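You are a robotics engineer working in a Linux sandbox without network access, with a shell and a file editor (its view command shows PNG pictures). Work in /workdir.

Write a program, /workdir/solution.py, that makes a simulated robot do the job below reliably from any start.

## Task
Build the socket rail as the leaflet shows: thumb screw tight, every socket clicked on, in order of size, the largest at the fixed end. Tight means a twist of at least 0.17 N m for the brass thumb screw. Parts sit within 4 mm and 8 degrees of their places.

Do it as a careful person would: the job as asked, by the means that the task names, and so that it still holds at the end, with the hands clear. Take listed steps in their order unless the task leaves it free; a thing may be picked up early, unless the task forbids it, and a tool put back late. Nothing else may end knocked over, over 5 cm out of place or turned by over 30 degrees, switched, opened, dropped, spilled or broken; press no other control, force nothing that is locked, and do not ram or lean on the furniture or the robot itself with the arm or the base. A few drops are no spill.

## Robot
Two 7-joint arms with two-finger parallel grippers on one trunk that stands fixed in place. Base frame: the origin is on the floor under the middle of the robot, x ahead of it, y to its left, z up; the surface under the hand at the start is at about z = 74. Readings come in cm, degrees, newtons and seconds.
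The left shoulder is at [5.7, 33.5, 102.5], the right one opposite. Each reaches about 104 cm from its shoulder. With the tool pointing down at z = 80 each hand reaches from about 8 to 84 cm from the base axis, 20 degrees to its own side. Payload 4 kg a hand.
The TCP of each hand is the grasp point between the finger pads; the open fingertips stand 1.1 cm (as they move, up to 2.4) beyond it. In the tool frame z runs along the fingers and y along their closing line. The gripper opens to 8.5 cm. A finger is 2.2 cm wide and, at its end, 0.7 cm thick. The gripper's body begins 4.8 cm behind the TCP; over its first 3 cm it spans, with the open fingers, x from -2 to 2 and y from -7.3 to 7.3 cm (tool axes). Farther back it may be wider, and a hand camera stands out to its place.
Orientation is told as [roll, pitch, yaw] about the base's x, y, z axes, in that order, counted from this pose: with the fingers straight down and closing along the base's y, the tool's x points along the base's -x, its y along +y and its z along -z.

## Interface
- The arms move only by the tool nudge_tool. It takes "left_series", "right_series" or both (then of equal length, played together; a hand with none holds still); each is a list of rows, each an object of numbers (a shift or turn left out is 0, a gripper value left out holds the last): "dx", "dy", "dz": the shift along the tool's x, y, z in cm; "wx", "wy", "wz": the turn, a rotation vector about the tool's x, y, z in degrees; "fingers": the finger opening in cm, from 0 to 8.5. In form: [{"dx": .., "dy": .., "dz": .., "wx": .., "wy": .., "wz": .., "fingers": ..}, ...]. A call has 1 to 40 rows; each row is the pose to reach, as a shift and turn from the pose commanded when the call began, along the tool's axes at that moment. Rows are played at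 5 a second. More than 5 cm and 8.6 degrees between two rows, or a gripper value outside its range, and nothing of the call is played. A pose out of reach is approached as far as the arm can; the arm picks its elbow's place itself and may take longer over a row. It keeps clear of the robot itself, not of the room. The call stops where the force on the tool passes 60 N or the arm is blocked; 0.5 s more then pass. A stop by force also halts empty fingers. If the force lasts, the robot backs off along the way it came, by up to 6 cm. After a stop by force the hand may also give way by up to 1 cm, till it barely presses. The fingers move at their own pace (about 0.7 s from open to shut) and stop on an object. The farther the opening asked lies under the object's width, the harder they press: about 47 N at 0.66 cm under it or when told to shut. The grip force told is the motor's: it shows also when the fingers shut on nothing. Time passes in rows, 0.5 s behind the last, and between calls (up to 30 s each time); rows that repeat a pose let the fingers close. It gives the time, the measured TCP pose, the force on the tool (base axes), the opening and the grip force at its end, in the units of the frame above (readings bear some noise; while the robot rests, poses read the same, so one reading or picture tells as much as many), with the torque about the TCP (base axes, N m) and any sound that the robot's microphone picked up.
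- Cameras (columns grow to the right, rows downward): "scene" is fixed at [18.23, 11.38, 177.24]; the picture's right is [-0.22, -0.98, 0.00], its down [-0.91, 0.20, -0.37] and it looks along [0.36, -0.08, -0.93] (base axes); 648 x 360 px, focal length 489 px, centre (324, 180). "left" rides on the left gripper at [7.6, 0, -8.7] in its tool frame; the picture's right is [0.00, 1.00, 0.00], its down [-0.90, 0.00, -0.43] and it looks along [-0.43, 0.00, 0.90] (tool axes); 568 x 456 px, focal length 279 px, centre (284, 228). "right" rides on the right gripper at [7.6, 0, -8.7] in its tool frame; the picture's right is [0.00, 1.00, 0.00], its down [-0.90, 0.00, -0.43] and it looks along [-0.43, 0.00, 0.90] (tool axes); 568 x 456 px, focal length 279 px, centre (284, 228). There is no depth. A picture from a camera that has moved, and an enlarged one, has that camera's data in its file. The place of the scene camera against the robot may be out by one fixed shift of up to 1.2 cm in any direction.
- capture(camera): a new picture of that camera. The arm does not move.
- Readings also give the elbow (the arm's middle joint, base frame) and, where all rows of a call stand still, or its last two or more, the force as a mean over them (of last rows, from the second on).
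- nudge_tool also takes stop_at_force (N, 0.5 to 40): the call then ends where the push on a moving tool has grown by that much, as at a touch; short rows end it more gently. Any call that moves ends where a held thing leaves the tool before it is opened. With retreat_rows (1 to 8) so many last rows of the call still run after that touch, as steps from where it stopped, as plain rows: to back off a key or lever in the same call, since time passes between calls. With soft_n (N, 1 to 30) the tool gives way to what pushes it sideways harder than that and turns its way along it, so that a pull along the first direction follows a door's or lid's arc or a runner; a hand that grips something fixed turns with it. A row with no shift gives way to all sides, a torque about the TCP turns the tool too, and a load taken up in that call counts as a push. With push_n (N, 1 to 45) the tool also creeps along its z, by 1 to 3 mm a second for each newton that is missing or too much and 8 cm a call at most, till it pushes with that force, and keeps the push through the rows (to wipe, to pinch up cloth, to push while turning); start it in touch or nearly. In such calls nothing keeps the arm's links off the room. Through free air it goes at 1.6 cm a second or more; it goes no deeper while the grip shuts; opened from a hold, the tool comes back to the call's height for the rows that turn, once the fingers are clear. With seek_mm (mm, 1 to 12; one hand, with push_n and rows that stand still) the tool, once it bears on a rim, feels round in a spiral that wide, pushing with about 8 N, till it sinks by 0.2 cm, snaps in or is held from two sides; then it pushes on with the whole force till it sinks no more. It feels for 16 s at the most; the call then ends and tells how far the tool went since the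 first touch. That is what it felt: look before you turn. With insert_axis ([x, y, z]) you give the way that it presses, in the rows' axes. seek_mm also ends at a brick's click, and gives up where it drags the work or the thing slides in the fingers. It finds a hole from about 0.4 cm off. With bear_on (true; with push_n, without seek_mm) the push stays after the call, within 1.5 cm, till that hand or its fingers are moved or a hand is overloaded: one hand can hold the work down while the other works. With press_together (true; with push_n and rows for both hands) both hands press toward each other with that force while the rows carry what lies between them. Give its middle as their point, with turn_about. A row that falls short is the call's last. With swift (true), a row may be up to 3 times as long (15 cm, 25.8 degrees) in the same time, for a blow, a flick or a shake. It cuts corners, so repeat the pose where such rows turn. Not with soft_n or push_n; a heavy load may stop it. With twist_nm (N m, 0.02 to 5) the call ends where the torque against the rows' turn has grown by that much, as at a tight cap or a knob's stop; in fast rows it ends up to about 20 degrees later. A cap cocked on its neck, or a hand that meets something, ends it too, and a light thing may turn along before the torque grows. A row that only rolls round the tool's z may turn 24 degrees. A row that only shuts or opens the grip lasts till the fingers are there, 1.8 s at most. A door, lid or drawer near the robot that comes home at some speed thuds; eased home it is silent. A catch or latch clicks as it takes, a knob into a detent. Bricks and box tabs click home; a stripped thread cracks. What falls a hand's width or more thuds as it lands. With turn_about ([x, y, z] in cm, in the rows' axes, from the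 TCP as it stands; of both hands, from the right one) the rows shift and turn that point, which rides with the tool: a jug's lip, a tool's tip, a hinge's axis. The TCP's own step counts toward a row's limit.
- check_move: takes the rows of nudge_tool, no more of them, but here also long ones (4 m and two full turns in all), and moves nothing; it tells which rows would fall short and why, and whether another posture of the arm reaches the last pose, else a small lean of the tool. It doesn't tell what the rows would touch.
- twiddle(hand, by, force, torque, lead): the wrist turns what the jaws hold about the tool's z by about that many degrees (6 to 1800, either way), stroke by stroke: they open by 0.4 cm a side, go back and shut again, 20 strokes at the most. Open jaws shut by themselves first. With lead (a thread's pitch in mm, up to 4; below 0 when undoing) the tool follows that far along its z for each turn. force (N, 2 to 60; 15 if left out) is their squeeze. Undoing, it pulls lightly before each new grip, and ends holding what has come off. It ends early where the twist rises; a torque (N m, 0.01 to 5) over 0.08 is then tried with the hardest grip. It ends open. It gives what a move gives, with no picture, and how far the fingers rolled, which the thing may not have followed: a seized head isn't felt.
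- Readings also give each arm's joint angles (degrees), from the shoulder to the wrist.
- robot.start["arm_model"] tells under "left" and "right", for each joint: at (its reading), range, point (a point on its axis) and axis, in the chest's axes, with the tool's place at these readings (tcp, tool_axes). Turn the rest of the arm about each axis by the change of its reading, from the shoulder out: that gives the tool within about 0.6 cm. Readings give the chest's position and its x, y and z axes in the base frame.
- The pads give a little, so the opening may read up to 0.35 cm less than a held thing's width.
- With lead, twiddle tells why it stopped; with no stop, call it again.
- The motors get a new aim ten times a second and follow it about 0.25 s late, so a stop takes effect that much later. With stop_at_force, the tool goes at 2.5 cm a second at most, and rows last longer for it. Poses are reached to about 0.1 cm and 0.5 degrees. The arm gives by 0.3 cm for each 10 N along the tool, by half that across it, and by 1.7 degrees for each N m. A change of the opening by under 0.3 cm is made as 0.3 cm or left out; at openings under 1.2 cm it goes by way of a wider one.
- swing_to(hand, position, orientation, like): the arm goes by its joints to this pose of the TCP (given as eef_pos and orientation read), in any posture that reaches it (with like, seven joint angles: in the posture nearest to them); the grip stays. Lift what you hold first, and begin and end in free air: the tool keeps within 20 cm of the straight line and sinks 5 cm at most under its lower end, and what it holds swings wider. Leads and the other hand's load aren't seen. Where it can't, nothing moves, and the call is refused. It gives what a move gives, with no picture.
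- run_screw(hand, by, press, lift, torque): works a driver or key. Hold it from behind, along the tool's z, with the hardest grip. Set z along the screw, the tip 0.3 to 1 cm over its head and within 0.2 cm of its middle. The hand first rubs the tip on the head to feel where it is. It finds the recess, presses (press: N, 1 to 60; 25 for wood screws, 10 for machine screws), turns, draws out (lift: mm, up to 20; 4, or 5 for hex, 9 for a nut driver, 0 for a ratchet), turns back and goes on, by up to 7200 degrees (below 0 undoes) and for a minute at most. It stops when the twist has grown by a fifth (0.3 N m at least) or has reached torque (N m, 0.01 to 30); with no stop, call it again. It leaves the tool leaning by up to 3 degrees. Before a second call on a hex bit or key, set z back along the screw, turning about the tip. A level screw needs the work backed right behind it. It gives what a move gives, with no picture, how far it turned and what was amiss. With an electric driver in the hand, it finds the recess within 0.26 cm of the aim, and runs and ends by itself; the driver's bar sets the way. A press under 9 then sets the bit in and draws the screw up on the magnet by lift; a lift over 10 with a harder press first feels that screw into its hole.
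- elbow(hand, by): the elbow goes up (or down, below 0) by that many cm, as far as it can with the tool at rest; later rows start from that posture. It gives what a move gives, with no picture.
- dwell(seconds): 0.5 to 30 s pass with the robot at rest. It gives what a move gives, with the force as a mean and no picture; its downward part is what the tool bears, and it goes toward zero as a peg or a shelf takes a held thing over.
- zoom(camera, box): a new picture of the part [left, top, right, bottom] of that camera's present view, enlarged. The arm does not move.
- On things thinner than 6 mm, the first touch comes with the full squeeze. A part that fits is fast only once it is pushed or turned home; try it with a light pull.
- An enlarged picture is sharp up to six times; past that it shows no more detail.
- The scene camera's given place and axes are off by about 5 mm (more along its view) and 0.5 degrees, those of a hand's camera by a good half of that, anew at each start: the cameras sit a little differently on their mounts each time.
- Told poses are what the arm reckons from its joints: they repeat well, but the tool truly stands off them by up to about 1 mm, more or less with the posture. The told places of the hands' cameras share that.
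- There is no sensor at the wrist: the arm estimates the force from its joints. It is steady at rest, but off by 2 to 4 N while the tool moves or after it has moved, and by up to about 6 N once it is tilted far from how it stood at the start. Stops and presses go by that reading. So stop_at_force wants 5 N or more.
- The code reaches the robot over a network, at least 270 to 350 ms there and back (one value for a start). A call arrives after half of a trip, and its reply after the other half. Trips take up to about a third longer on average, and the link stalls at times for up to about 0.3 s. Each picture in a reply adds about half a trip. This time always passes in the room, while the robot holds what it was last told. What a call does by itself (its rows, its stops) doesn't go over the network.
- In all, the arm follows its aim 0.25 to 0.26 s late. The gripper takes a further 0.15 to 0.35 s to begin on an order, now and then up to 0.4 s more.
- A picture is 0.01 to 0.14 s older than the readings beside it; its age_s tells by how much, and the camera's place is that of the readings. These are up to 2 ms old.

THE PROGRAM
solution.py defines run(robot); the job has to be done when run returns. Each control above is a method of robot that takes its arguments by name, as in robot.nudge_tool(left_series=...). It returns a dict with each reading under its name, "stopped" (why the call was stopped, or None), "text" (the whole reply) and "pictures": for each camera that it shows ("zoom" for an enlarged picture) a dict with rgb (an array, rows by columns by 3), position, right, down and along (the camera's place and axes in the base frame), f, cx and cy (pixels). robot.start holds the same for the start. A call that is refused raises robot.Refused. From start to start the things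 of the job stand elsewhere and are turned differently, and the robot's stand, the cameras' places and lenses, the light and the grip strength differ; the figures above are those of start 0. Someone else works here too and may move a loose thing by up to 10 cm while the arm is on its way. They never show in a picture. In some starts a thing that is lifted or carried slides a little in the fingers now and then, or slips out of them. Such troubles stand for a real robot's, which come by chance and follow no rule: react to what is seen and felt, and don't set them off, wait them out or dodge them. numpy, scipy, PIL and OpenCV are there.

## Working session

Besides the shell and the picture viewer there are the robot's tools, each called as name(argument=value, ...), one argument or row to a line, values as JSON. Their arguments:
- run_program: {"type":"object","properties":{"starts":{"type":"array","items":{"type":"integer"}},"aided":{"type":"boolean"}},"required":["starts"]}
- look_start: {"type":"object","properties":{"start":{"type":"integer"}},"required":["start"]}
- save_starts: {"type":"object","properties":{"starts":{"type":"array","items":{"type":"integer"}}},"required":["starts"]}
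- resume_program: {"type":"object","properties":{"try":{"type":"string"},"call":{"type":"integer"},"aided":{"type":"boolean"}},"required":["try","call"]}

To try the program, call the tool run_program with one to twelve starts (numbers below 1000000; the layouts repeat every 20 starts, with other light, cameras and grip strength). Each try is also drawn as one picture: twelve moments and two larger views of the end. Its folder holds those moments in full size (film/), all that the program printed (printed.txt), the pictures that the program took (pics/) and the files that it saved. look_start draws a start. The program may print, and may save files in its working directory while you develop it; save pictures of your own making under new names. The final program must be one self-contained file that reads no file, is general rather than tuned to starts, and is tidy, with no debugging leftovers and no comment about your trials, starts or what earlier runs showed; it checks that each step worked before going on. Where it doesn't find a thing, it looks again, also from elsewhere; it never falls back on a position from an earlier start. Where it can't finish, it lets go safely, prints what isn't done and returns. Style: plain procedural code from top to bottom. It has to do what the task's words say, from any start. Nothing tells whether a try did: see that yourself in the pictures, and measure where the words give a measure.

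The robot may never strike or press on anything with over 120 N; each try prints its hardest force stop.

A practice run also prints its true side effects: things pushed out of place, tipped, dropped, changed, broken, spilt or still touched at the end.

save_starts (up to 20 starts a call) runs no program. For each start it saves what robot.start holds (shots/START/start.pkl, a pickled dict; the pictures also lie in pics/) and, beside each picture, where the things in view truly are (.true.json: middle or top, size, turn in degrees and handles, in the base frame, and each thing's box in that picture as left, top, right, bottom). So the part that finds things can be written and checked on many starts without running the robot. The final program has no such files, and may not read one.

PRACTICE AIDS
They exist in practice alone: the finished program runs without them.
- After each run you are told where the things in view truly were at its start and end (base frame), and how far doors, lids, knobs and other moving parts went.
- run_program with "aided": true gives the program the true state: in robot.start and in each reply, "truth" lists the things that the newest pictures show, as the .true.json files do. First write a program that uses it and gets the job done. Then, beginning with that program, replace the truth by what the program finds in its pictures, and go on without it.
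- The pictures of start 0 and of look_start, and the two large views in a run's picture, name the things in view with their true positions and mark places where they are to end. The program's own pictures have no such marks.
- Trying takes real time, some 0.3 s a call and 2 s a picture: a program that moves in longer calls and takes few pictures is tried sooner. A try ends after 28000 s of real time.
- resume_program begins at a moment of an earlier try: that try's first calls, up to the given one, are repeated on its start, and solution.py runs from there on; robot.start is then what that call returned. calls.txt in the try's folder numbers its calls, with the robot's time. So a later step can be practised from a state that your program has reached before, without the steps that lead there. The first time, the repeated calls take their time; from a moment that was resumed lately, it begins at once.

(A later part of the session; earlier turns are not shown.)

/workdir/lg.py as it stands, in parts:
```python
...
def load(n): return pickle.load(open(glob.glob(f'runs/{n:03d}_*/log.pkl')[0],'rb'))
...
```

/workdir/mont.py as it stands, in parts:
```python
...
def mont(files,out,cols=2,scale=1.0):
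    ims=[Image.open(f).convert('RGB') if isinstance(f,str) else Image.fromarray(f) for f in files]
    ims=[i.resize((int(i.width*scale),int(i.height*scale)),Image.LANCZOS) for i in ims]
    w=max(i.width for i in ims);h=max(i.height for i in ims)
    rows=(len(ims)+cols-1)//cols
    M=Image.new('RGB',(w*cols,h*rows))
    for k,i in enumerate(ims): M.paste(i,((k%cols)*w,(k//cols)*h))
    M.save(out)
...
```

```bash
cd /workdir; cat shp.py; cat t5.py; cat lg.py; cat mont.py; cat e5.py; nproc; free -g
```

```text
from t5 import *
from scipy.spatial import cKDTree
def border_map(view,colour):
    return view['maps'][colour]
def shapefit(groups,make,par,free,reaches=(.12,.08,.06,.04,.04,.03,.03),slack=.05,verbose=True):
    """groups: list of [views, part]; make(par,view)->shape"""
    for reach in reaches:
        Hs=np.zeros((len(free),)*2); gs=np.zeros(len(free))
        shapes={}
        def sh(k,key):
            if (k,key) not in shapes:
                q=dict(par)
                if k is not None: q[k]+=.005
                shapes[k,key]=make(q,key)
            return shapes[k,key]
        for G in groups:
            views,part=G[:2]; key=part.get('key'); part['shape']=sh(None,key); part=G[1]=fit(views,part,[.15,.15,.1,.1,.07]+[reach]*3,slack=slack,held=part.get('held',(0,0,0,0,0,0,1e4)))
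            n=6+2*len(views); m=len(free); H=np.diag(np.r_[np.array(part.get('held',np.zeros(7)))[:6]+1e-5,np.full(n-6,(.003/slack)**2),np.zeros(m)]); g=np.zeros(n+m); g[6:n]=-(.003/slack)**2*part['give']
            for i,v in enumerate(views):
                v=dict(v,eye=v['eye']-part['give'][2*i:2*i+2]@v['axes'][:2]); s=seen_edges(v,part); gap,w=edge_gaps(v,part,s,reach); w=w/len(w)
                J=np.zeros((len(w),n+m)); J[:,:6]=s['moves'][:,:6]; J[:,6+2*i:8+2*i]=s['normal']
                feat=lambda s:np.c_[s['pixels'],30*s['normal'][:,0]**2,30*s['normal'].prod(1)]
                for j,k in enumerate(free):
                    s2=seen_edges(v,dict(part,shape=sh(k,key))); d,ix=cKDTree(feat(s2)).query(feat(s))
                    a=((s2['pixels'][ix]-s['pixels'])*s2['normal'][ix]).sum(1)*(s2['normal'][ix]*s['normal']).sum(1)*s['cm']/.005
                    J[:,n+j]=np.where(abs(a)<2,a,0)
                H+=(J.T*w)@J; g+=J.T@(w*gap)
            Hi=np.linalg.inv(H[:n,:n]); Hs+=H[n:,n:]-H[n:,:n]@Hi@H[:n,n:]; gs+=g[n:]-H[n:,:n]@Hi@g[:n]
        d=np.linalg.solve(Hs+3e-4*np.eye(len(free)),gs)
        for k,x in zip(free,d): par[k]+=float(np.clip(x,-.08,.08))
    if verbose: print({k:round(v,3) for k,v in par.items()},'sd',np.sqrt(np.diag(np.linalg.inv(Hs+1e-7*np.eye(len(free)))))*.002)
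    return par
MOUNT=np.array([7.644,0,-8.707]); a_=np.arctan2(.43,.903); MAX=np.array([[0,1,0],[-np.cos(a_),0,-np.sin(a_)],[-np.sin(a_),0,np.cos(a_)]])
def pads(q,w):
    tip=q['tip'] if w>8 else q['tip3']; r=q['r']; a=np.linspace(0,np.pi/2,7); hw=q['hw']; y=w/2+(q['dy'] if w>8 else q['dy3'])
    prof=[(s*(hw-r+r*np.cos(t)),tip-r+r*np.sin(t)) for s in(1,-1) for t in a]+[(s*hw,tip-q['len']) for s in (1,-1)]
    return [np.array([[x,s*yy,z] for x,z in prof for yy in(y,y+q['th'])]) for s in(1,-1)]
PP=dict(tip=1.05,tip3=2.35,r=.49,hw=1.1,len=3.75,th=.66,dy=0,dy3=0)
def calib(L):
    V=[dict(rawview(l),eye=MOUNT,axes=MAX) for l in L]
    P=dict(p=np.zeros(3),Q=np.eye(3),colour=None,shape=make_shape(pads(PP,8.52)))
    best=max((fit(V,dict(P,p=d),[.3,.3,.2,.2,.1,.1,.05],slack=1e-4,held=(0,0,0,3,3,3,1e4)) for d in np.vstack([np.zeros(3),block((-.3,.3),(-.2,.2),(-.3,.3))])),key=lambda p:p['match'])
    return fit(V,best,[.05,.04,.03,.03],slack=1e-4)
def calview(l,C):
    v=rawview(l); c=C[l['hand']]; Qt=v['axes'].T@MAX; pt=v['eye']-Qt@MOUNT
    v['tool']=(pt,Qt); v['eye']=pt+Qt@c['Q'].T@(MOUNT-c['p']); v['axes']=MAX@c['Q']@Qt.T
    return v
def cal_of(s):
    L=pickle.load(open(f'runs/007_start{s}/log.pkl','rb')); return {'left':calib(L[4:6]),'right':calib(L[11:13])}
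def multistart(V,part,d=.25,held=(0,0,0,1,1,1,1e4)):
    return max((fit(V,dict(part,p=part['p']+o),[.3,.3,.2,.15,.1,.1,.06],held=held,slack=.05) for o in np.vstack([np.zeros(3),np.eye(3)*d,-np.eye(3)*d])),key=lambda p:p['match']+p['detail']/2)

def gv(V,P): return [dict(v,eye=v['eye']-P['give'][2*i:2*i+2]@v['axes'][:2]) for i,v in enumerate(V)]
import pickle,glob
exec(open('src/p1_geom.py').read()); exec(open('src/p3_fit.py').read())
from mont import mont
np.set_printoptions(precision=3,suppress=True,linewidth=170)
def rawview(l):
    P=l['pic']; A=np.array([P['right'],P['down'],P['along']]); U,_,V=np.linalg.svd(A)
    return dict(rgb=P['rgb'],eye=np.array(P['position'],float),axes=U@V,f=P['f'],centre=np.array([P['cx'],P['cy']])-.5,soft=cv2.GaussianBlur(P['rgb'].astype('f'),(0,0),.9),clear=np.pad(np.ones((450,562),'f'),3),maps={},hand=l['hand'],pose=l['pose'],w=l['r'][l['hand']+'_grip_width'])
def overlay(v,part,k=1,gam=.7):
    im=cv2.resize((255*(v['rgb']/255.)**gam).astype('uint8'),None,fx=k,fy=k,interpolation=cv2.INTER_CUBIC)
    for pt in (part if isinstance(part,list) else [part]):
        s=seen_edges(v,pt)
        for u,o in zip(s['pixels'],s['outline']): cv2.circle(im,tuple(np.round(((u+.5)*k-.5)*8).astype(int)),7,(0,255,0) if o else (0,200,255),-1,cv2.LINE_AA,3)
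    return im
if __name__=='__main__':
    A=[];B=[]
    for s in range(10):
        for l in pickle.load(open(f'runs/007_start{s}/log.pkl','rb')):
            v=rawview(l); p,Q=l['pose']; A.append(Q.T@(v['eye']-p)); B.append((v['axes']@Q).ravel())
    A=np.array(A);B=np.array(B); print(A.mean(0),A.std(0),B.mean(0),B.std(0))
    print(A[:14])
import pickle,sys,glob
from mont import mont
def load(n): return pickle.load(open(glob.glob(f'runs/{n:03d}_*/log.pkl')[0],'rb'))
if __name__=='__main__':
    L=load(int(sys.argv[1])); idx=eval(sys.argv[2]); print(len(L))
    mont([L[i]['pic']['rgb'] for i in idx],sys.argv[3],int(sys.argv[4]),float(sys.argv[5]))
import sys
from PIL import Image
def mont(files,out,cols=2,scale=1.0):
    ims=[Image.open(f).convert('RGB') if isinstance(f,str) else Image.fromarray(f) for f in files]
    ims=[i.resize((int(i.width*scale),int(i.height*scale)),Image.LANCZOS) for i in ims]
    w=max(i.width for i in ims);h=max(i.height for i in ims)
    rows=(len(ims)+cols-1)//cols
    M=Image.new('RGB',(w*cols,h*rows))
    for k,i in enumerate(ims): M.paste(i,((k%cols)*w,(k//cols)*h))
    M.save(out)
if __name__=='__main__':
    mont(sys.argv[4:],sys.argv[1],int(sys.argv[2]),float(sys.argv[3]))
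def run(robot):
    init(robot); h='right'; rxx,ryy=54.17,-12.33
    sw('left',[45,35,100],down(90))
    for k,(x,y,yaw) in enumerate([(62.32,-13,-149.5),(65.8,-2.1,-94),(63.7,3.9,-110)]):
        sw(h,[x,y,88],down(yaw)); z=75.2+1.35+tip(1.2)
        move(h,[x,y,z+3],down(yaw),fingers=3); move(h,[x,y,z],down(yaw),stop_at_force=8); show(h,'at')
        grip(h,0); show(h,'grip'); move(h,[x,y,z+5],down(yaw)); zoomat(h,[x,y,81.5],3)
        Q=down(-90) if k!=1 else down(-180)
        move(h,[rxx,ryy-3,z+3],Q); move(h,[rxx,ryy-3,z+.75],Q); show(h,'block'); zoomat(h,[rxx,ryy-2,76.5],4)
        for d in (-1.2,0.5,2.5,8):
            move(h,[rxx,ryy+d,z+.75],Q,stop_at_force=15); show(h,'slide')
        zoomat(h,[rxx,ryy+8,76.5],4)
        move(h,[rxx,ryy+18,z+.75],Q,stop_at_force=15); show(h,'slide')
        move(h,[rxx,ryy+33.4-1.9-3.8*k+.3,z+.75],Q,stop_at_force=15); show(h,'home')
        grip(h,3); move(h,pose(h)[0]+[0,0,6]); zoomat(h,pose(h)[0]*[1,1,0]+[0,0,77],5)
    sw(h,[45,-30,100],down(-90)); h='left'
    for k,(x,y,yaw,d) in enumerate([(62.23,26.7,90,3.5),(62.2,20.1,90,2.9)]):
        sw(h,[x,y,88],down(yaw)); z=75.2+1.8+tip(d)
        move(h,[x,y,z+4],down(yaw),fingers=d+1.4); move(h,[x,y,z],down(yaw),stop_at_force=8); show(h,'at')
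        grip(h,0); show(h,'grip'); move(h,[x,y,z+5.5],down(yaw)); zoomat(h,[x,y,82.5],3)
        Q=down(90+30*k); c=np.array([rxx,ryy+33.4-1.9-3.8*k,z+.7+1.2])
        move(h,c+[0,0,3.5],Q); move(h,c+[0,0,1.7],Q); zoomat(h,c-[0,0,4],4); print('goal',c)
        move(h,c-[0,0,.3],Q,stop_at_force=6); show(h,'touch')
        if k==1:
            for i in range(4):
                call('nudge_tool',left_series=[{'wz':5},{'wz':10},{'wz':10}],push_n=6); show(h,'turn')
        for f in (10,20,30,40):
            call('nudge_tool',left_series=[{'dz':0}]*6,push_n=f); show(h,f'push {f}')
        zoomat(h,c-[0,0,4],4)
        move(h,pose(h)[0]+[0,0,.8],Q,stop_at_force=5); show(h,'pull')
        grip(h,d+1); move(h,pose(h)[0]+[0,0,6]); zoomat(h,c-[0,0,2],4)
    dump()
2
               total        used        free      shared  buff/cache   available
Mem:               3           0           3           0           0           3
Swap:              0           0           0
```

```bash
cd /workdir; python3 mont.py m1.png 2 1.0 start0/pics/000_scene.png start0/pics/000_left.png start0/pics/000_right.png; python3 - <<'E'
import json,glob
for s in range(20):
    T={}
    for f in glob.glob(f'shots/{s}/pics/*.true.json'):
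        d=json.load(open(f))
        if s==0 and not T: print(str(d)[:1500])
        break
E
ls shots/0 shots/0/pics runs runs/008*
```

```text
{'time_s': 0.0, 'things': [{'name': 'red rail clip', 'centre': [65.8, -2.1, 76.4], 'size': [3.8, 2.8, 2.5], 'yaw': -4.0, 'tilt': 0, 'foot_top_z': [75.2, 77.7], 'box': [331, 140, 345, 158]}, {'name': 'red rail clip', 'centre': [72.9, 0.2, 76.4], 'size': [3.8, 2.8, 2.5], 'yaw': 50.0, 'tilt': 0, 'foot_top_z': [75.2, 77.7], 'box': [312, 116, 331, 132]}, {'name': 'red rail clip', 'centre': [68.4, -36.6, 75.2], 'size': [3.8, 2.8, 2.5], 'yaw': -107.0, 'tilt': 0, 'foot_top_z': [74.0, 76.5]}, {'name': 'red rail clip', 'centre': [59.8, -31.2, 76.4], 'size': [3.8, 2.8, 2.5], 'yaw': 52.0, 'tilt': 0, 'foot_top_z': [75.2, 77.7], 'box': [457, 139, 477, 156]}, {'name': 'red rail clip', 'centre': [62.3, -13.0, 76.4], 'size': [3.8, 2.8, 2.5], 'yaw': -149.0, 'tilt': 0, 'foot_top_z': [75.2, 77.7], 'box': [378, 144, 398, 162]}, {'name': 'red rail clip', 'centre': [63.7, 3.9, 76.4], 'size': [3.8, 2.8, 2.5], 'yaw': -110.0, 'tilt': 0, 'foot_top_z': [75.2, 77.7], 'box': [306, 155, 324, 169]}, {'name': 'red rail clip', 'centre': [70.1, -28.3, 76.4], 'size': [3.8, 2.8, 2.5], 'yaw': -80.0, 'tilt': 0, 'foot_top_z': [75.2, 77.7], 'box': [432, 104, 448, 119]}, {'name': 'red rail clip', 'centre': [78.8, -29.5, 76.0], 'size': [3.8, 2.8, 2.5], 'yaw': -173.0, 'tilt': 30, 'foot_top_z': [73.9, 78.1], 'box': [427, 74, 444, 89]}, {'name': 'black rail stop', 'centre': [45.9, -7.0, 76.3], 'size': [2.7, 2.8, 2.2], 'yaw': -133.0, 'tilt': 0, 'foot_top_z': [75.2, 77.4], 'box': [373, 216, 389, 234]}, {'name': 'twenty-fou
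runs:
002_start0
003_start0
004_start0
005_start0
006_start0
007_start0
007_start1
007_start2
007_start3
007_start4
007_start5
007_start6
007_start7
007_start8
007_start9
008_start0

runs/008_start0:
calls.txt
film
film.png
log.pkl
pics
printed.txt
solution.py

shots/0:
pics
start.pkl

shots/0/pics:
000_left.json
000_left.png
000_left.true.json
000_right.json
000_right.png
000_right.true.json
000_scene.json
000_scene.png
000_scene.true.json
```

View /workdir/m1.png

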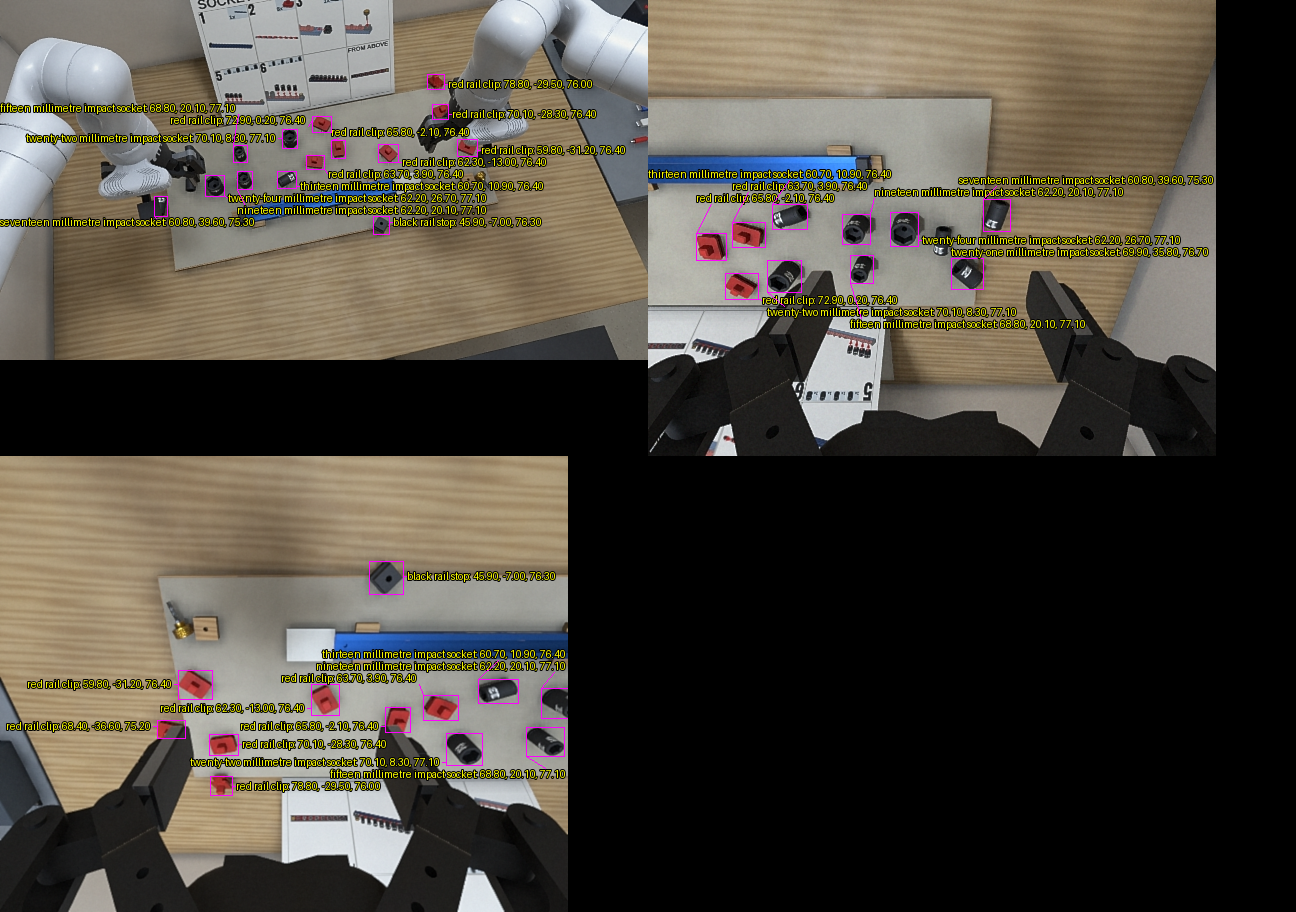

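```bash
cd /workdir; python3 - <<'E'
import json,glob
for s in range(20):
    T={}
    for f in glob.glob(f'shots/{s}/pics/*.true.json'):
        for t in json.load(open(f))['things']: T[tuple(t['centre'])]=t
    o=[]
    for t in sorted(T.values(),key=lambda t:t['name']):
        n=t['name'].replace(' millimetre impact socket','').replace('red rail ','').replace('black rail ','')
        if n=='clip' and t['tilt']==0 and t['centre'][0]<76: continue
        o.append(f"{n[:12]}({t['centre'][0]:.0f},{t['centre'][1]:.0f},{t['centre'][2]}){'t%d'%t['tilt'] if t['tilt'] else ''}")
    print(s,' '.join(o))
E
python3 - <<'E'
import pickle
from mont import mont
ims=[]
for s in (1,4):
    L=pickle.load(open(f'/workdir/runs/007_start{s}/log.pkl','rb'))
    ims+=[L[i]['pic']['rgb'] for i in (0,1,2,3,7,8,9,10)]
mont(ims,'/workdir/m1.png',4,.8)
E
```

```text
0 stop(46,-7,76.3) fifteen(69,20,77.1) nineteen(62,20,77.1) clip(79,-30,76.0)t30 seventeen(61,40,75.3)t90 thirteen(61,11,76.4)t90 twenty-four(62,27,77.1) twenty-one(70,36,76.7)t91 twenty-two(70,8,77.1)
1 stop(44,-26,75.8)t29 fifteen(72,15,76.4)t90 nineteen(60,14,76.6)t91 clip(76,-38,76.4) clip(61,-40,76.1)t32 seventeen(61,32,76.5)t90 thirteen(62,6,76.4)t90 twenty-four(64,22,77.1) twenty-one(68,35,75.5)t90 twenty-two(69,8,77.1)
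2 stop(48,-10,76.3) fifteen(69,15,77.1) nineteen(62,15,77.1) seventeen(53,40,75.3)t90 thirteen(63,4,76.4)t90 twenty-four(62,22,77.1) twenty-one(66,34,76.2)t116 twenty-two(71,10,77.1)
3 stop(43,-16,75.4)t101 fifteen(69,10,77.1) nineteen(59,11,76.6)t91 seventeen(63,27,76.5)t90 thirteen(59,5,76.4)t90 twenty-four(62,17,77.1) twenty-one(72,26,76.7)t91 twenty-two(65,2,77.1)
4 stop(56,-32,75.4)t101 fifteen(69,28,76.4)t90 nineteen(60,26,76.6)t91 seventeen(59,41,76.5)t90 thirteen(59,18,76.4)t90 twenty-four(61,34,77.1) twenty-one(70,40,76.7)t91 twenty-two(67,14,77.1)
5 stop(56,-35,75.8)t31 fifteen(68,22,76.4)t90 nineteen(62,20,77.1) clip(73,-35,76.2)t34 seventeen(65,32,76.5)t90 thirteen(63,15,76.4)t90 twenty-four(60,26,77.1) twenty-one(68,38,76.7)t91 twenty-two(73,18,77.1)
6 stop(48,-34,75.1) fifteen(76,10,76.4)t90 nineteen(64,8,76.6)t91 clip(76,-15,76.4) clip(70,-46,75.7)t18 clip(78,-5,76.4) clip(84,-40,75.9)t26 seventeen(64,23,76.5)t90 thirteen(67,4,77.1) twenty-four(67,17,77.1) twenty-one(73,37,75.6)t90 twenty-two(76,0,77.1)
7 stop(48,-26,75.4)t101 fifteen(74,15,77.1) nineteen(67,15,77.1) clip(82,-30,76.4) clip(79,-13,76.4) clip(80,-40,76.1)t32 seventeen(71,42,75.3)t90 thirteen(69,9,76.4)t90 twenty-four(69,21,77.1) twenty-one(72,32,76.7)t91 twenty-two(74,11,77.1)
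8 stop(52,-12,76.3) fifteen(78,16,76.4)t90 nineteen(65,15,76.6)t91 clip(81,-28,76.4) clip(78,-19,76.4) clip(82,-36,76.4) seventeen(67,28,77.1) thirteen(66,10,76.4)t90 twenty-four(64,23,77.1) twenty-one(73,27,76.7)t91 twenty-two(72,7,77.1)
9 stop(57,-35,76.3) fifteen(69,15,77.1) nineteen(60,16,76.6)t91 seventeen(60,29,76.5)t90 thirteen(59,9,76.4)t90 twenty-four(62,22,77.1) twenty-one(68,38,75.6)t90 twenty-two(72,11,77.1)
10 stop(42,-9,75.3)t104 fifteen(68,22,76.4)t90 nineteen(62,25,77.1) clip(66,-31,75.7)t32 clip(76,-30,76.0)t33 seventeen(62,41,76.5)t90 thirteen(61,19,76.4)t90 twenty-four(63,33,77.1) twenty-one(68,39,76.7)t91 twenty-two(70,14,77.1)
11 stop(56,-29,76.3) fifteen(72,23,76.4)t90 nineteen(62,25,77.1) clip(79,-22,76.1)t30 seventeen(61,45,75.9)t110 ten(68,34,76.3)t90 thirteen(61,20,76.4)t90 twenty-four(60,36,77.1) twenty-two(67,15,77.1)
12 stop(52,-6,76.3) fifteen(72,24,76.4)t90 nineteen(67,25,77.1) clip(83,-27,76.4) clip(79,14,76.4) clip(76,-30,76.2)t35 seventeen(64,38,76.5)t90 thirteen(65,20,76.4)t90 twenty-four(67,32,77.1) twenty-one(72,41,76.7)t91 twenty-two(74,18,77.1)
13 stop(55,-27,76.3) fifteen(68,17,76.4)t90 nineteen(60,16,76.6)t91 seventeen(59,32,76.5)t90 thirteen(61,4,76.4)t90 twenty-four(64,24,77.1) twenty-one(73,32,76.7)t91 twenty-two(71,7,77.1)
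14 stop(42,-16,75.1) fifteen(70,14,76.4)t90 nineteen(60,18,76.6)t91 seventeen(62,37,76.5)t90 thirteen(63,9,76.4)t90 twenty-four(62,27,77.1) twenty-one(69,36,76.7)t91 twenty-two(71,9,77.1)
15 stop(48,-20,75.1) fifteen(74,15,77.1) nineteen(68,14,76.6)t91 clip(77,-8,76.4) clip(79,-17,76.4) clip(82,-30,76.4) clip(77,-34,76.4) seventeen(70,34,76.0)t114 thirteen(64,6,76.4)t90 twenty-four(66,26,77.1) twenty-one(74,27,76.7)t91 twenty-two(75,6,77.1)
16 stop(53,-25,76.3) fifteen(69,15,77.1) nineteen(62,15,77.1) clip(70,-40,75.9)t28 seventeen(66,31,76.5)t91 thirteen(64,11,76.4)t90 twenty-four(60,23,77.1) twenty-one(73,34,76.1)t64 twenty-two(73,11,77.1)
17 stop(50,-19,76.3) fifteen(64,19,76.4)t90 nineteen(60,19,76.6)t91 clip(59,-36,76.0)t24 clip(67,-36,75.7)t37 seventeen(60,38,76.5)t90 thirteen(62,11,76.4)t90 twenty-four(62,27,77.1) twenty-one(70,37,76.7)t91 twenty-two(72,14,77.1)
18 stop(62,-22,76.3) fifteen(74,25,77.1) nineteen(68,26,76.6)t91 clip(78,16,76.4) clip(79,-28,76.4) clip(84,-19,75.9)t26 seventeen(67,38,77.1) thirteen(69,16,76.4)t90 twenty-four(67,32,77.1) twenty-one(76,38,76.7)t91 twenty-two(78,23,77.1)
19 stop(55,-23,76.3) fifteen(73,18,76.4)t90 nineteen(62,20,77.1) clip(74,-35,76.1)t31 clip(81,-23,75.1)t125 seventeen(60,36,76.5)t90 thirteen(60,11,76.4)t90 twenty-four(60,28,77.1) twenty-one(67,40,76.1)t70 twenty-two(71,12,77.1)
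```

View /workdir/m1.png

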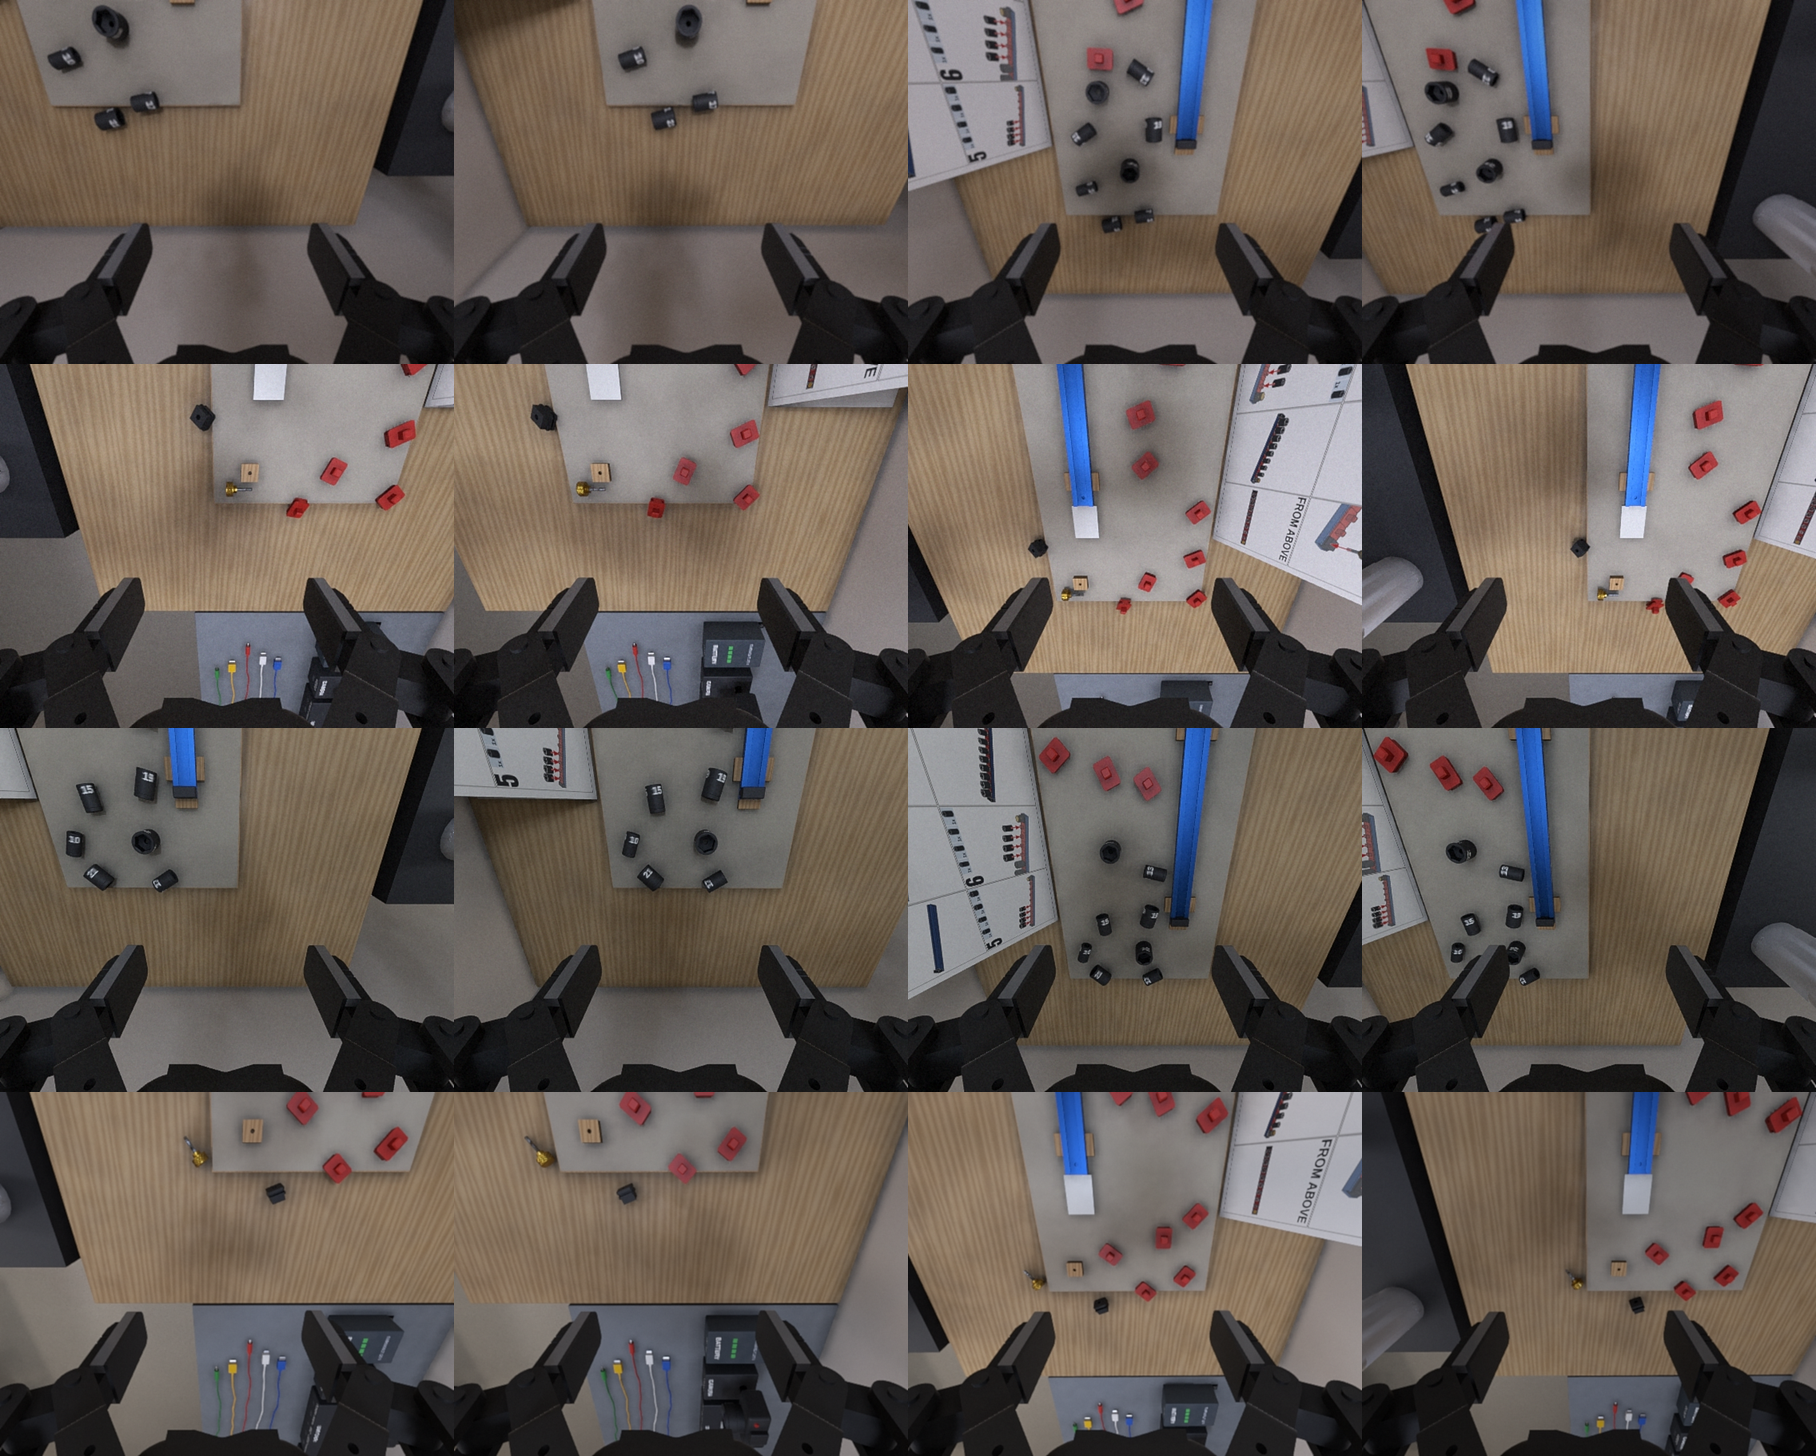

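```bash
cd /workdir; for f in t7.py t8.py t9.py t10.py; do echo "## $f"; cat $f; done; cat e3.py | head -40
```

```text
## t7.py
from shp import *
from lg import load
C=cal_of(0); L3=load(3); L4=load(4)
def clip(q,k=None):
    return make_shape([slab(q['fl'],q['fw'],q['fc'],(0,q['z1'])),slab(q['nl'],q['nw'],q['nc'],(q['z1'],q['z2'])),slab(q['pl'],q['pw'],q['pc'],(q['z2'],q['z3'])),
      np.vstack([slab(q['s'],q['s'],q['sc'],(q['z3'],q['z4'])),slab(q['t'],q['t'],q['sc'],(q['z5'],))])])
par=dict(fl=3.75,fw=2.55,fc=.25,z1=.42,nl=3.75,nw=1.3,nc=.2,z2=.85,pl=3.8,pw=2.8,pc=.25,z3=1.25,s=1.2,sc=.06,z4=2.33,t=.9,z5=2.5)
V=[calview(l,C) for l in L3[2:7]]
P=multistart(V,dict(p=np.array([62.3,-13,75.2]),Q=turn(Z,31),colour=None,shape=clip(par)))
G=[[V,P]]; shapefit(G,clip,par,list(par),reaches=(.1,.08,.06,.05,.04,.04,.03,.03,.03)); P=G[0][1]; print(P['p'],turn_of(P['Q']),P['give'],P['match'],P['detail'])
ims=[overlay(v,P) for v in gv(V,P)[:3]]
def stop(q,k=None):
    return make_shape([slab(q['fl'],q['fw'],q['fc'],(0,q['z1'])),slab(q['nl'],q['nw'],q['nc'],(q['z1'],q['z2'])),slab(q['pl'],q['pw'],q['pc'],(q['z2'],q['z3'])),block((-q['a']/2,q['a']/2),(-q['b']/2,q['b']/2),(q['z3'],q['z4']))],[(ring(q['h'],q['z4'],20),Z)])
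par=dict(fl=2.7,fw=2.55,fc=.2,z1=.42,nl=2.7,nw=1.3,nc=.02,z2=.9,pl=2.7,pw=2.8,pc=.2,z3=1.25,a=2.3,b=2.4,z4=2.2,h=.35)
V=[calview(l,C) for l in L3[7:10]]
P=multistart(V,dict(p=np.array([45.9,-7,75.2]),Q=turn(Z,47),colour=None,shape=stop(par)))
G=[[V,P]]; shapefit(G,stop,par,[k for k in par if k!='nc'],reaches=(.1,.08,.06,.05,.04,.04,.03,.03,.03)); P=G[0][1]; print(P['p'],turn_of(P['Q']),P['give'],P['match'],P['detail'])
ims+=[overlay(v,P,gam=.5) for v in gv(V,P)[:3]]
mont(ims,'m1.png',3,1)
## t8.py
from shp import *
from lg import load
C=cal_of(0); L3=load(3); L4=load(4)
def rail(q,k=None):
    w=q['w']/2; g=q['g']/2; L=q['L']
    lips=[np.array([[x,s*y,z] for x,y in((0,w),(L,w),(L,g),(q['cl'],g),(0,g+q['cw'])) for z in(q['z1'],q['z2'])]) for s in(1,-1)]
    walls=[block((0,L),(s*w,s*(w-.22)),(q['z0'],q['z1'])) for s in(1,-1)]
    return make_shape([block((0,L+q['el']),(-w,w),(0,q['z0']))]+lips+walls+[block((-q['bl'],-q['bg']),(-q['bw']/2,q['bw']/2),(0,q['bz'])),block((L,L+q['el']),(-q['ew']/2,q['ew']/2),(q['z0'],q['ez']))],[(ring(q['hr'],q['z0'],16)+[q['hx'],0,0],Z)],spacing=.25)
par=dict(w=3.1,g=1.6,L=33.3,z0=.8,z1=1.35,z2=1.55,cl=.45,cw=.17,bl=5.5,bg=.03,bw=4,bz=.8,el=1.5,ew=3.15,ez=2.4,hr=.25,hx=1.3)
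V=[calview(l,C) for l in [L3[0],L3[10],L3[11],L3[13]]+L4[8:11]]
P=dict(p=np.array([54.1,-12.6,75.2]),Q=turn(Z,90),colour=None,shape=rail(par),held=(0,0,1e3,1e5,1e5,0,1e4))
for v in V[1:]:
    def bp(u,z):
        d=v['axes'].T@np.r_[(np.array(u)-v['centre'])/v['f'],1]; return v['eye']+d*(z-v['eye'][2])/d[2]
    if v is V[1]: print(bp([276,222],76.7),bp([276,410],76.7),bp([352,312],76),bp([273,195],76),bp([273,432],76))
    if v is V[4]: print(bp([171,224],76.7),bp([171,416],76.7),bp([268,224],77.6),bp([172,424],77.6))
mont([overlay(v,P) for v in V[1:]],'m1.png',3,.8)
pickle.dump((V,par),open('tmp.pkl','wb'))
## t9.py
exec(open('t8.py').read().split("for v in V[1:]")[0])
par=dict(w=3.35,g=1.7,L=33.3,z0=.9,z1=1.42,z2=1.62,cl=.45,cw=.19,bl=6,bg=.04,bw=4.35,bz=.9,el=1.6,ew=3.35,ez=2.5,hr=.28,hx=1.4)
P.update(p=np.array([54.18,-12.27,75.2]),shape=rail(par))
G=[[V,P]]
import shp
shapefit(G,rail,par,[k for k in par if k not in('z1',)],reaches=(.1,.08,.06,.05,.04,.04,.03,.03,.03)); P=G[0][1]; print(P['p'],turn_of(P['Q']),P['give'],P['match'],P['detail'])
mont([overlay(v,P) for v in gv(V,P)[1:]],'m1.png',3,1)
# sockets
def sock(q,k=None):
    r=q['r']; return make_shape([lathe((r-q['c0'],0),(r,q['c0']),(r,q['h']-q['c1']),(r-q['c1'],q['h']))])
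def zto(a): return frame(a,np.cross(a,Z) if abs(a[2])<.9 else Y)
def hd(a): return turn(Z,a)@X
for idx,c,ax,r in (([0,1],[62.2,26.7,77.1],Z,1.75),([3,4],[60.7,10.9,76.4],hd(-70),1.2),([6],[69.9,35.8,76.7],hd(-134),1.55),([7],[60.8,39.6,75.3],hd(-12),1.35)):
    q=dict(r=r,c0=.1,c1=.1,h=3.8); W=[calview(L4[i],C) for i in idx]
    P=multistart(W,dict(p=np.array(c)-1.9*ax,Q=zto(ax),colour=None,shape=sock(q))); G=[[W,P]]
    shapefit(G,sock,q,['r','h','c0','c1'] if len(idx)>1 else ['r']); print(G[0][1]['p']+1.9*G[0][1]['Q'][:,2],G[0][1]['match'],G[0][1]['give'])
def screw(q,k=None):
    return make_shape([lathe((q['r']-.06,0),(q['r'],.06),(q['r'],q['z1'])),lathe((q['rc'],q['z1']),(q['rc'],q['z2'])),lathe((q['rh'],q['z2']),(q['rh'],q['z3']-q['c']),(q['rh']-q['c'],q['z3']))],spacing=.08)
W=[calview(l,C) for l in L4[11:15]]
def tri(vs,us):
    A=np.zeros((3,3));b=np.zeros(3)
    for v,u in zip(vs,us):
        d=unit(v['axes'].T@np.r_[(np.array(u)-v['centre'])/v['f'],1]); M=np.eye(3)-np.outer(d,d); A+=M;b+=M@v['eye']
    return np.linalg.solve(A,b)
tip=tri(W[:3],[(302,41),(119,186),(372,145)]); top=tri([W[0],W[1]],[(412,355),(476,207)]); print(tip,top,np.linalg.norm(top-tip))
q=dict(r=.25,z1=2.3,rc=.55,z2=2.9,rh=1.05,z3=4.0,c=.08)
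P=multistart(W,dict(p=tip,Q=zto(unit(top-tip)),colour=None,shape=screw(q))); G=[[W,P]]; shapefit(G,screw,q,list(q),reaches=(.15,.12,.1,.08,.06,.05,.04,.04,.03)); P=G[0][1]; print(P['p'],P['Q'][:,2],P['match'],P['give'])
mont([overlay(v,P) for v in gv(W,P)],'m2.png',4,.8)
## t10.py
exec(open('t8.py').read().split("for v in V[1:]")[0])
# sockets
def sock(q,k=None):
    r=q['r']; return make_shape([lathe((r-q['c0'],0),(r,q['c0']),(r,q['h']-q['c1']),(r-q['c1'],q['h']))])
def zto(a): return frame(a,np.cross(a,Z) if abs(a[2])<.9 else Y)
def hd(a): return turn(Z,a)@X
def screw(q,k=None):
    return make_shape([lathe((q['r']-.06,0),(q['r'],.06),(q['r'],q['z1'])),lathe((q['rc'],q['z1']),(q['rc'],q['z2'])),lathe((q['rh'],q['z2']),(q['rh'],q['z3']-q['c']),(q['rh']-q['c'],q['z3']))],spacing=.08)
W=[calview(l,C) for l in L4[11:15]]
def tri(vs,us):
    A=np.zeros((3,3));b=np.zeros(3)
    for v,u in zip(vs,us):
        d=unit(v['axes'].T@np.r_[(np.array(u)-v['centre'])/v['f'],1]); M=np.eye(3)-np.outer(d,d); A+=M;b+=M@v['eye']
    return np.linalg.solve(A,b)
tip=tri(W[:3],[(302,41),(119,186),(372,145)]); top=tri([W[0],W[1]],[(412,355),(476,207)]); print(tip,top,np.linalg.norm(top-tip))
q=dict(r=.29,z1=2.6,rc=.6,z2=3.25,rh=1.2,z3=4.5,c=.1)
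P=dict(p=tip+[0,0,-.15],Q=zto(unit(top-tip)),colour=None,shape=screw(q)); G=[[W,P]]; shapefit(G,screw,q,list(q),reaches=(.15,.12,.1,.08,.06,.05,.04,.04,.03)); P=G[0][1]; print(P['p'],P['Q'][:,2],P['match'],P['give'])
mont([overlay(v,P) for v in gv(W,P)],'m2.png',4,.8)

def holder(q,k=None): return make_shape([block((-q['a']/2,q['a']/2),(-q['b']/2,q['b']/2),(0,q['h']))],[(ring(q['r'],q['h'],16),Z)])
print(tri([W[1],W[2]],[(515,65),(506,334)]),tri([W[1],W[2]],[(351,101),(477,270)]))
np.set_printoptions(precision=1,suppress=True,linewidth=160)
def run(robot):
    init(robot); A={h:make_arm(robot.start,h) for h in('left','right')}
    def sw(h,p,Q,s=(0,),k=None):
        p=np.array(p,float); qs=postures(A[h],p,Q,s); q0=np.array(S['r'][h+'_joint angles'])
        if not len(qs): print('none',p); return
        q=qs[np.argmin(np.abs(qs-q0).max(1))] if k is None else qs[k]; t=S['r']['time']
        try: r=call('swing_to',hand=h,position=p.tolist(),orientation=rpy(Q).tolist(),like=q.tolist())
        except robot.Refused as e: print('refused',e,q0,q); return
        print(h,'dt',round(r['time']-t,1),'from',q0,'want',q,'got',r[h+'_joint angles'],r[h+'_eef_pos'],r[h+'_orientation'],r['stopped'])
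    T=np.array([58,10,100.])
    sw('left',T,down(150))
    p,Q=camlook('right',T+[0,0,6],40,60,-64.5)
    sw('right',p,Q,(0,20,-20,40,-40,60,-60))
    h='right'
    zoomat(h,T+[0,0,12],18); zoomat(h,T+[0,0,3],8)
    sw('left',T,down(60))
    zoomat(h,T+[0,0,12],18); zoomat(h,T+[0,0,2],8)
    for w in (5,3,1.2,0):
        grip('left',w); show('left'); zoomat(h,T+[0,0,2],8)
    dump()
```

```bash
cd /workdir; python3 t10.py; python3 lg.py 4 'range(0,15)' m1.png 5 .65
```

```text
[ 48.604 -32.843  76.574] [ 52.884 -31.266  76.607] 4.561501434420345
{'r': 0.292, 'z1': 2.613, 'rc': 0.651, 'z2': 3.214, 'rh': 1.222, 'z3': 4.415, 'c': 0.115} sd [0.003 0.008 0.005 0.008 0.004 0.009 0.006]
[ 48.633 -32.829  76.529] [0.941 0.337 0.002] 0.5425531206392687 [ 0.037 -0.045 -0.029  0.007 -0.095  0.025 -0.052 -0.024]
[ 52.022 -28.787  76.472] [ 50.603 -30.165  76.492]
28
```

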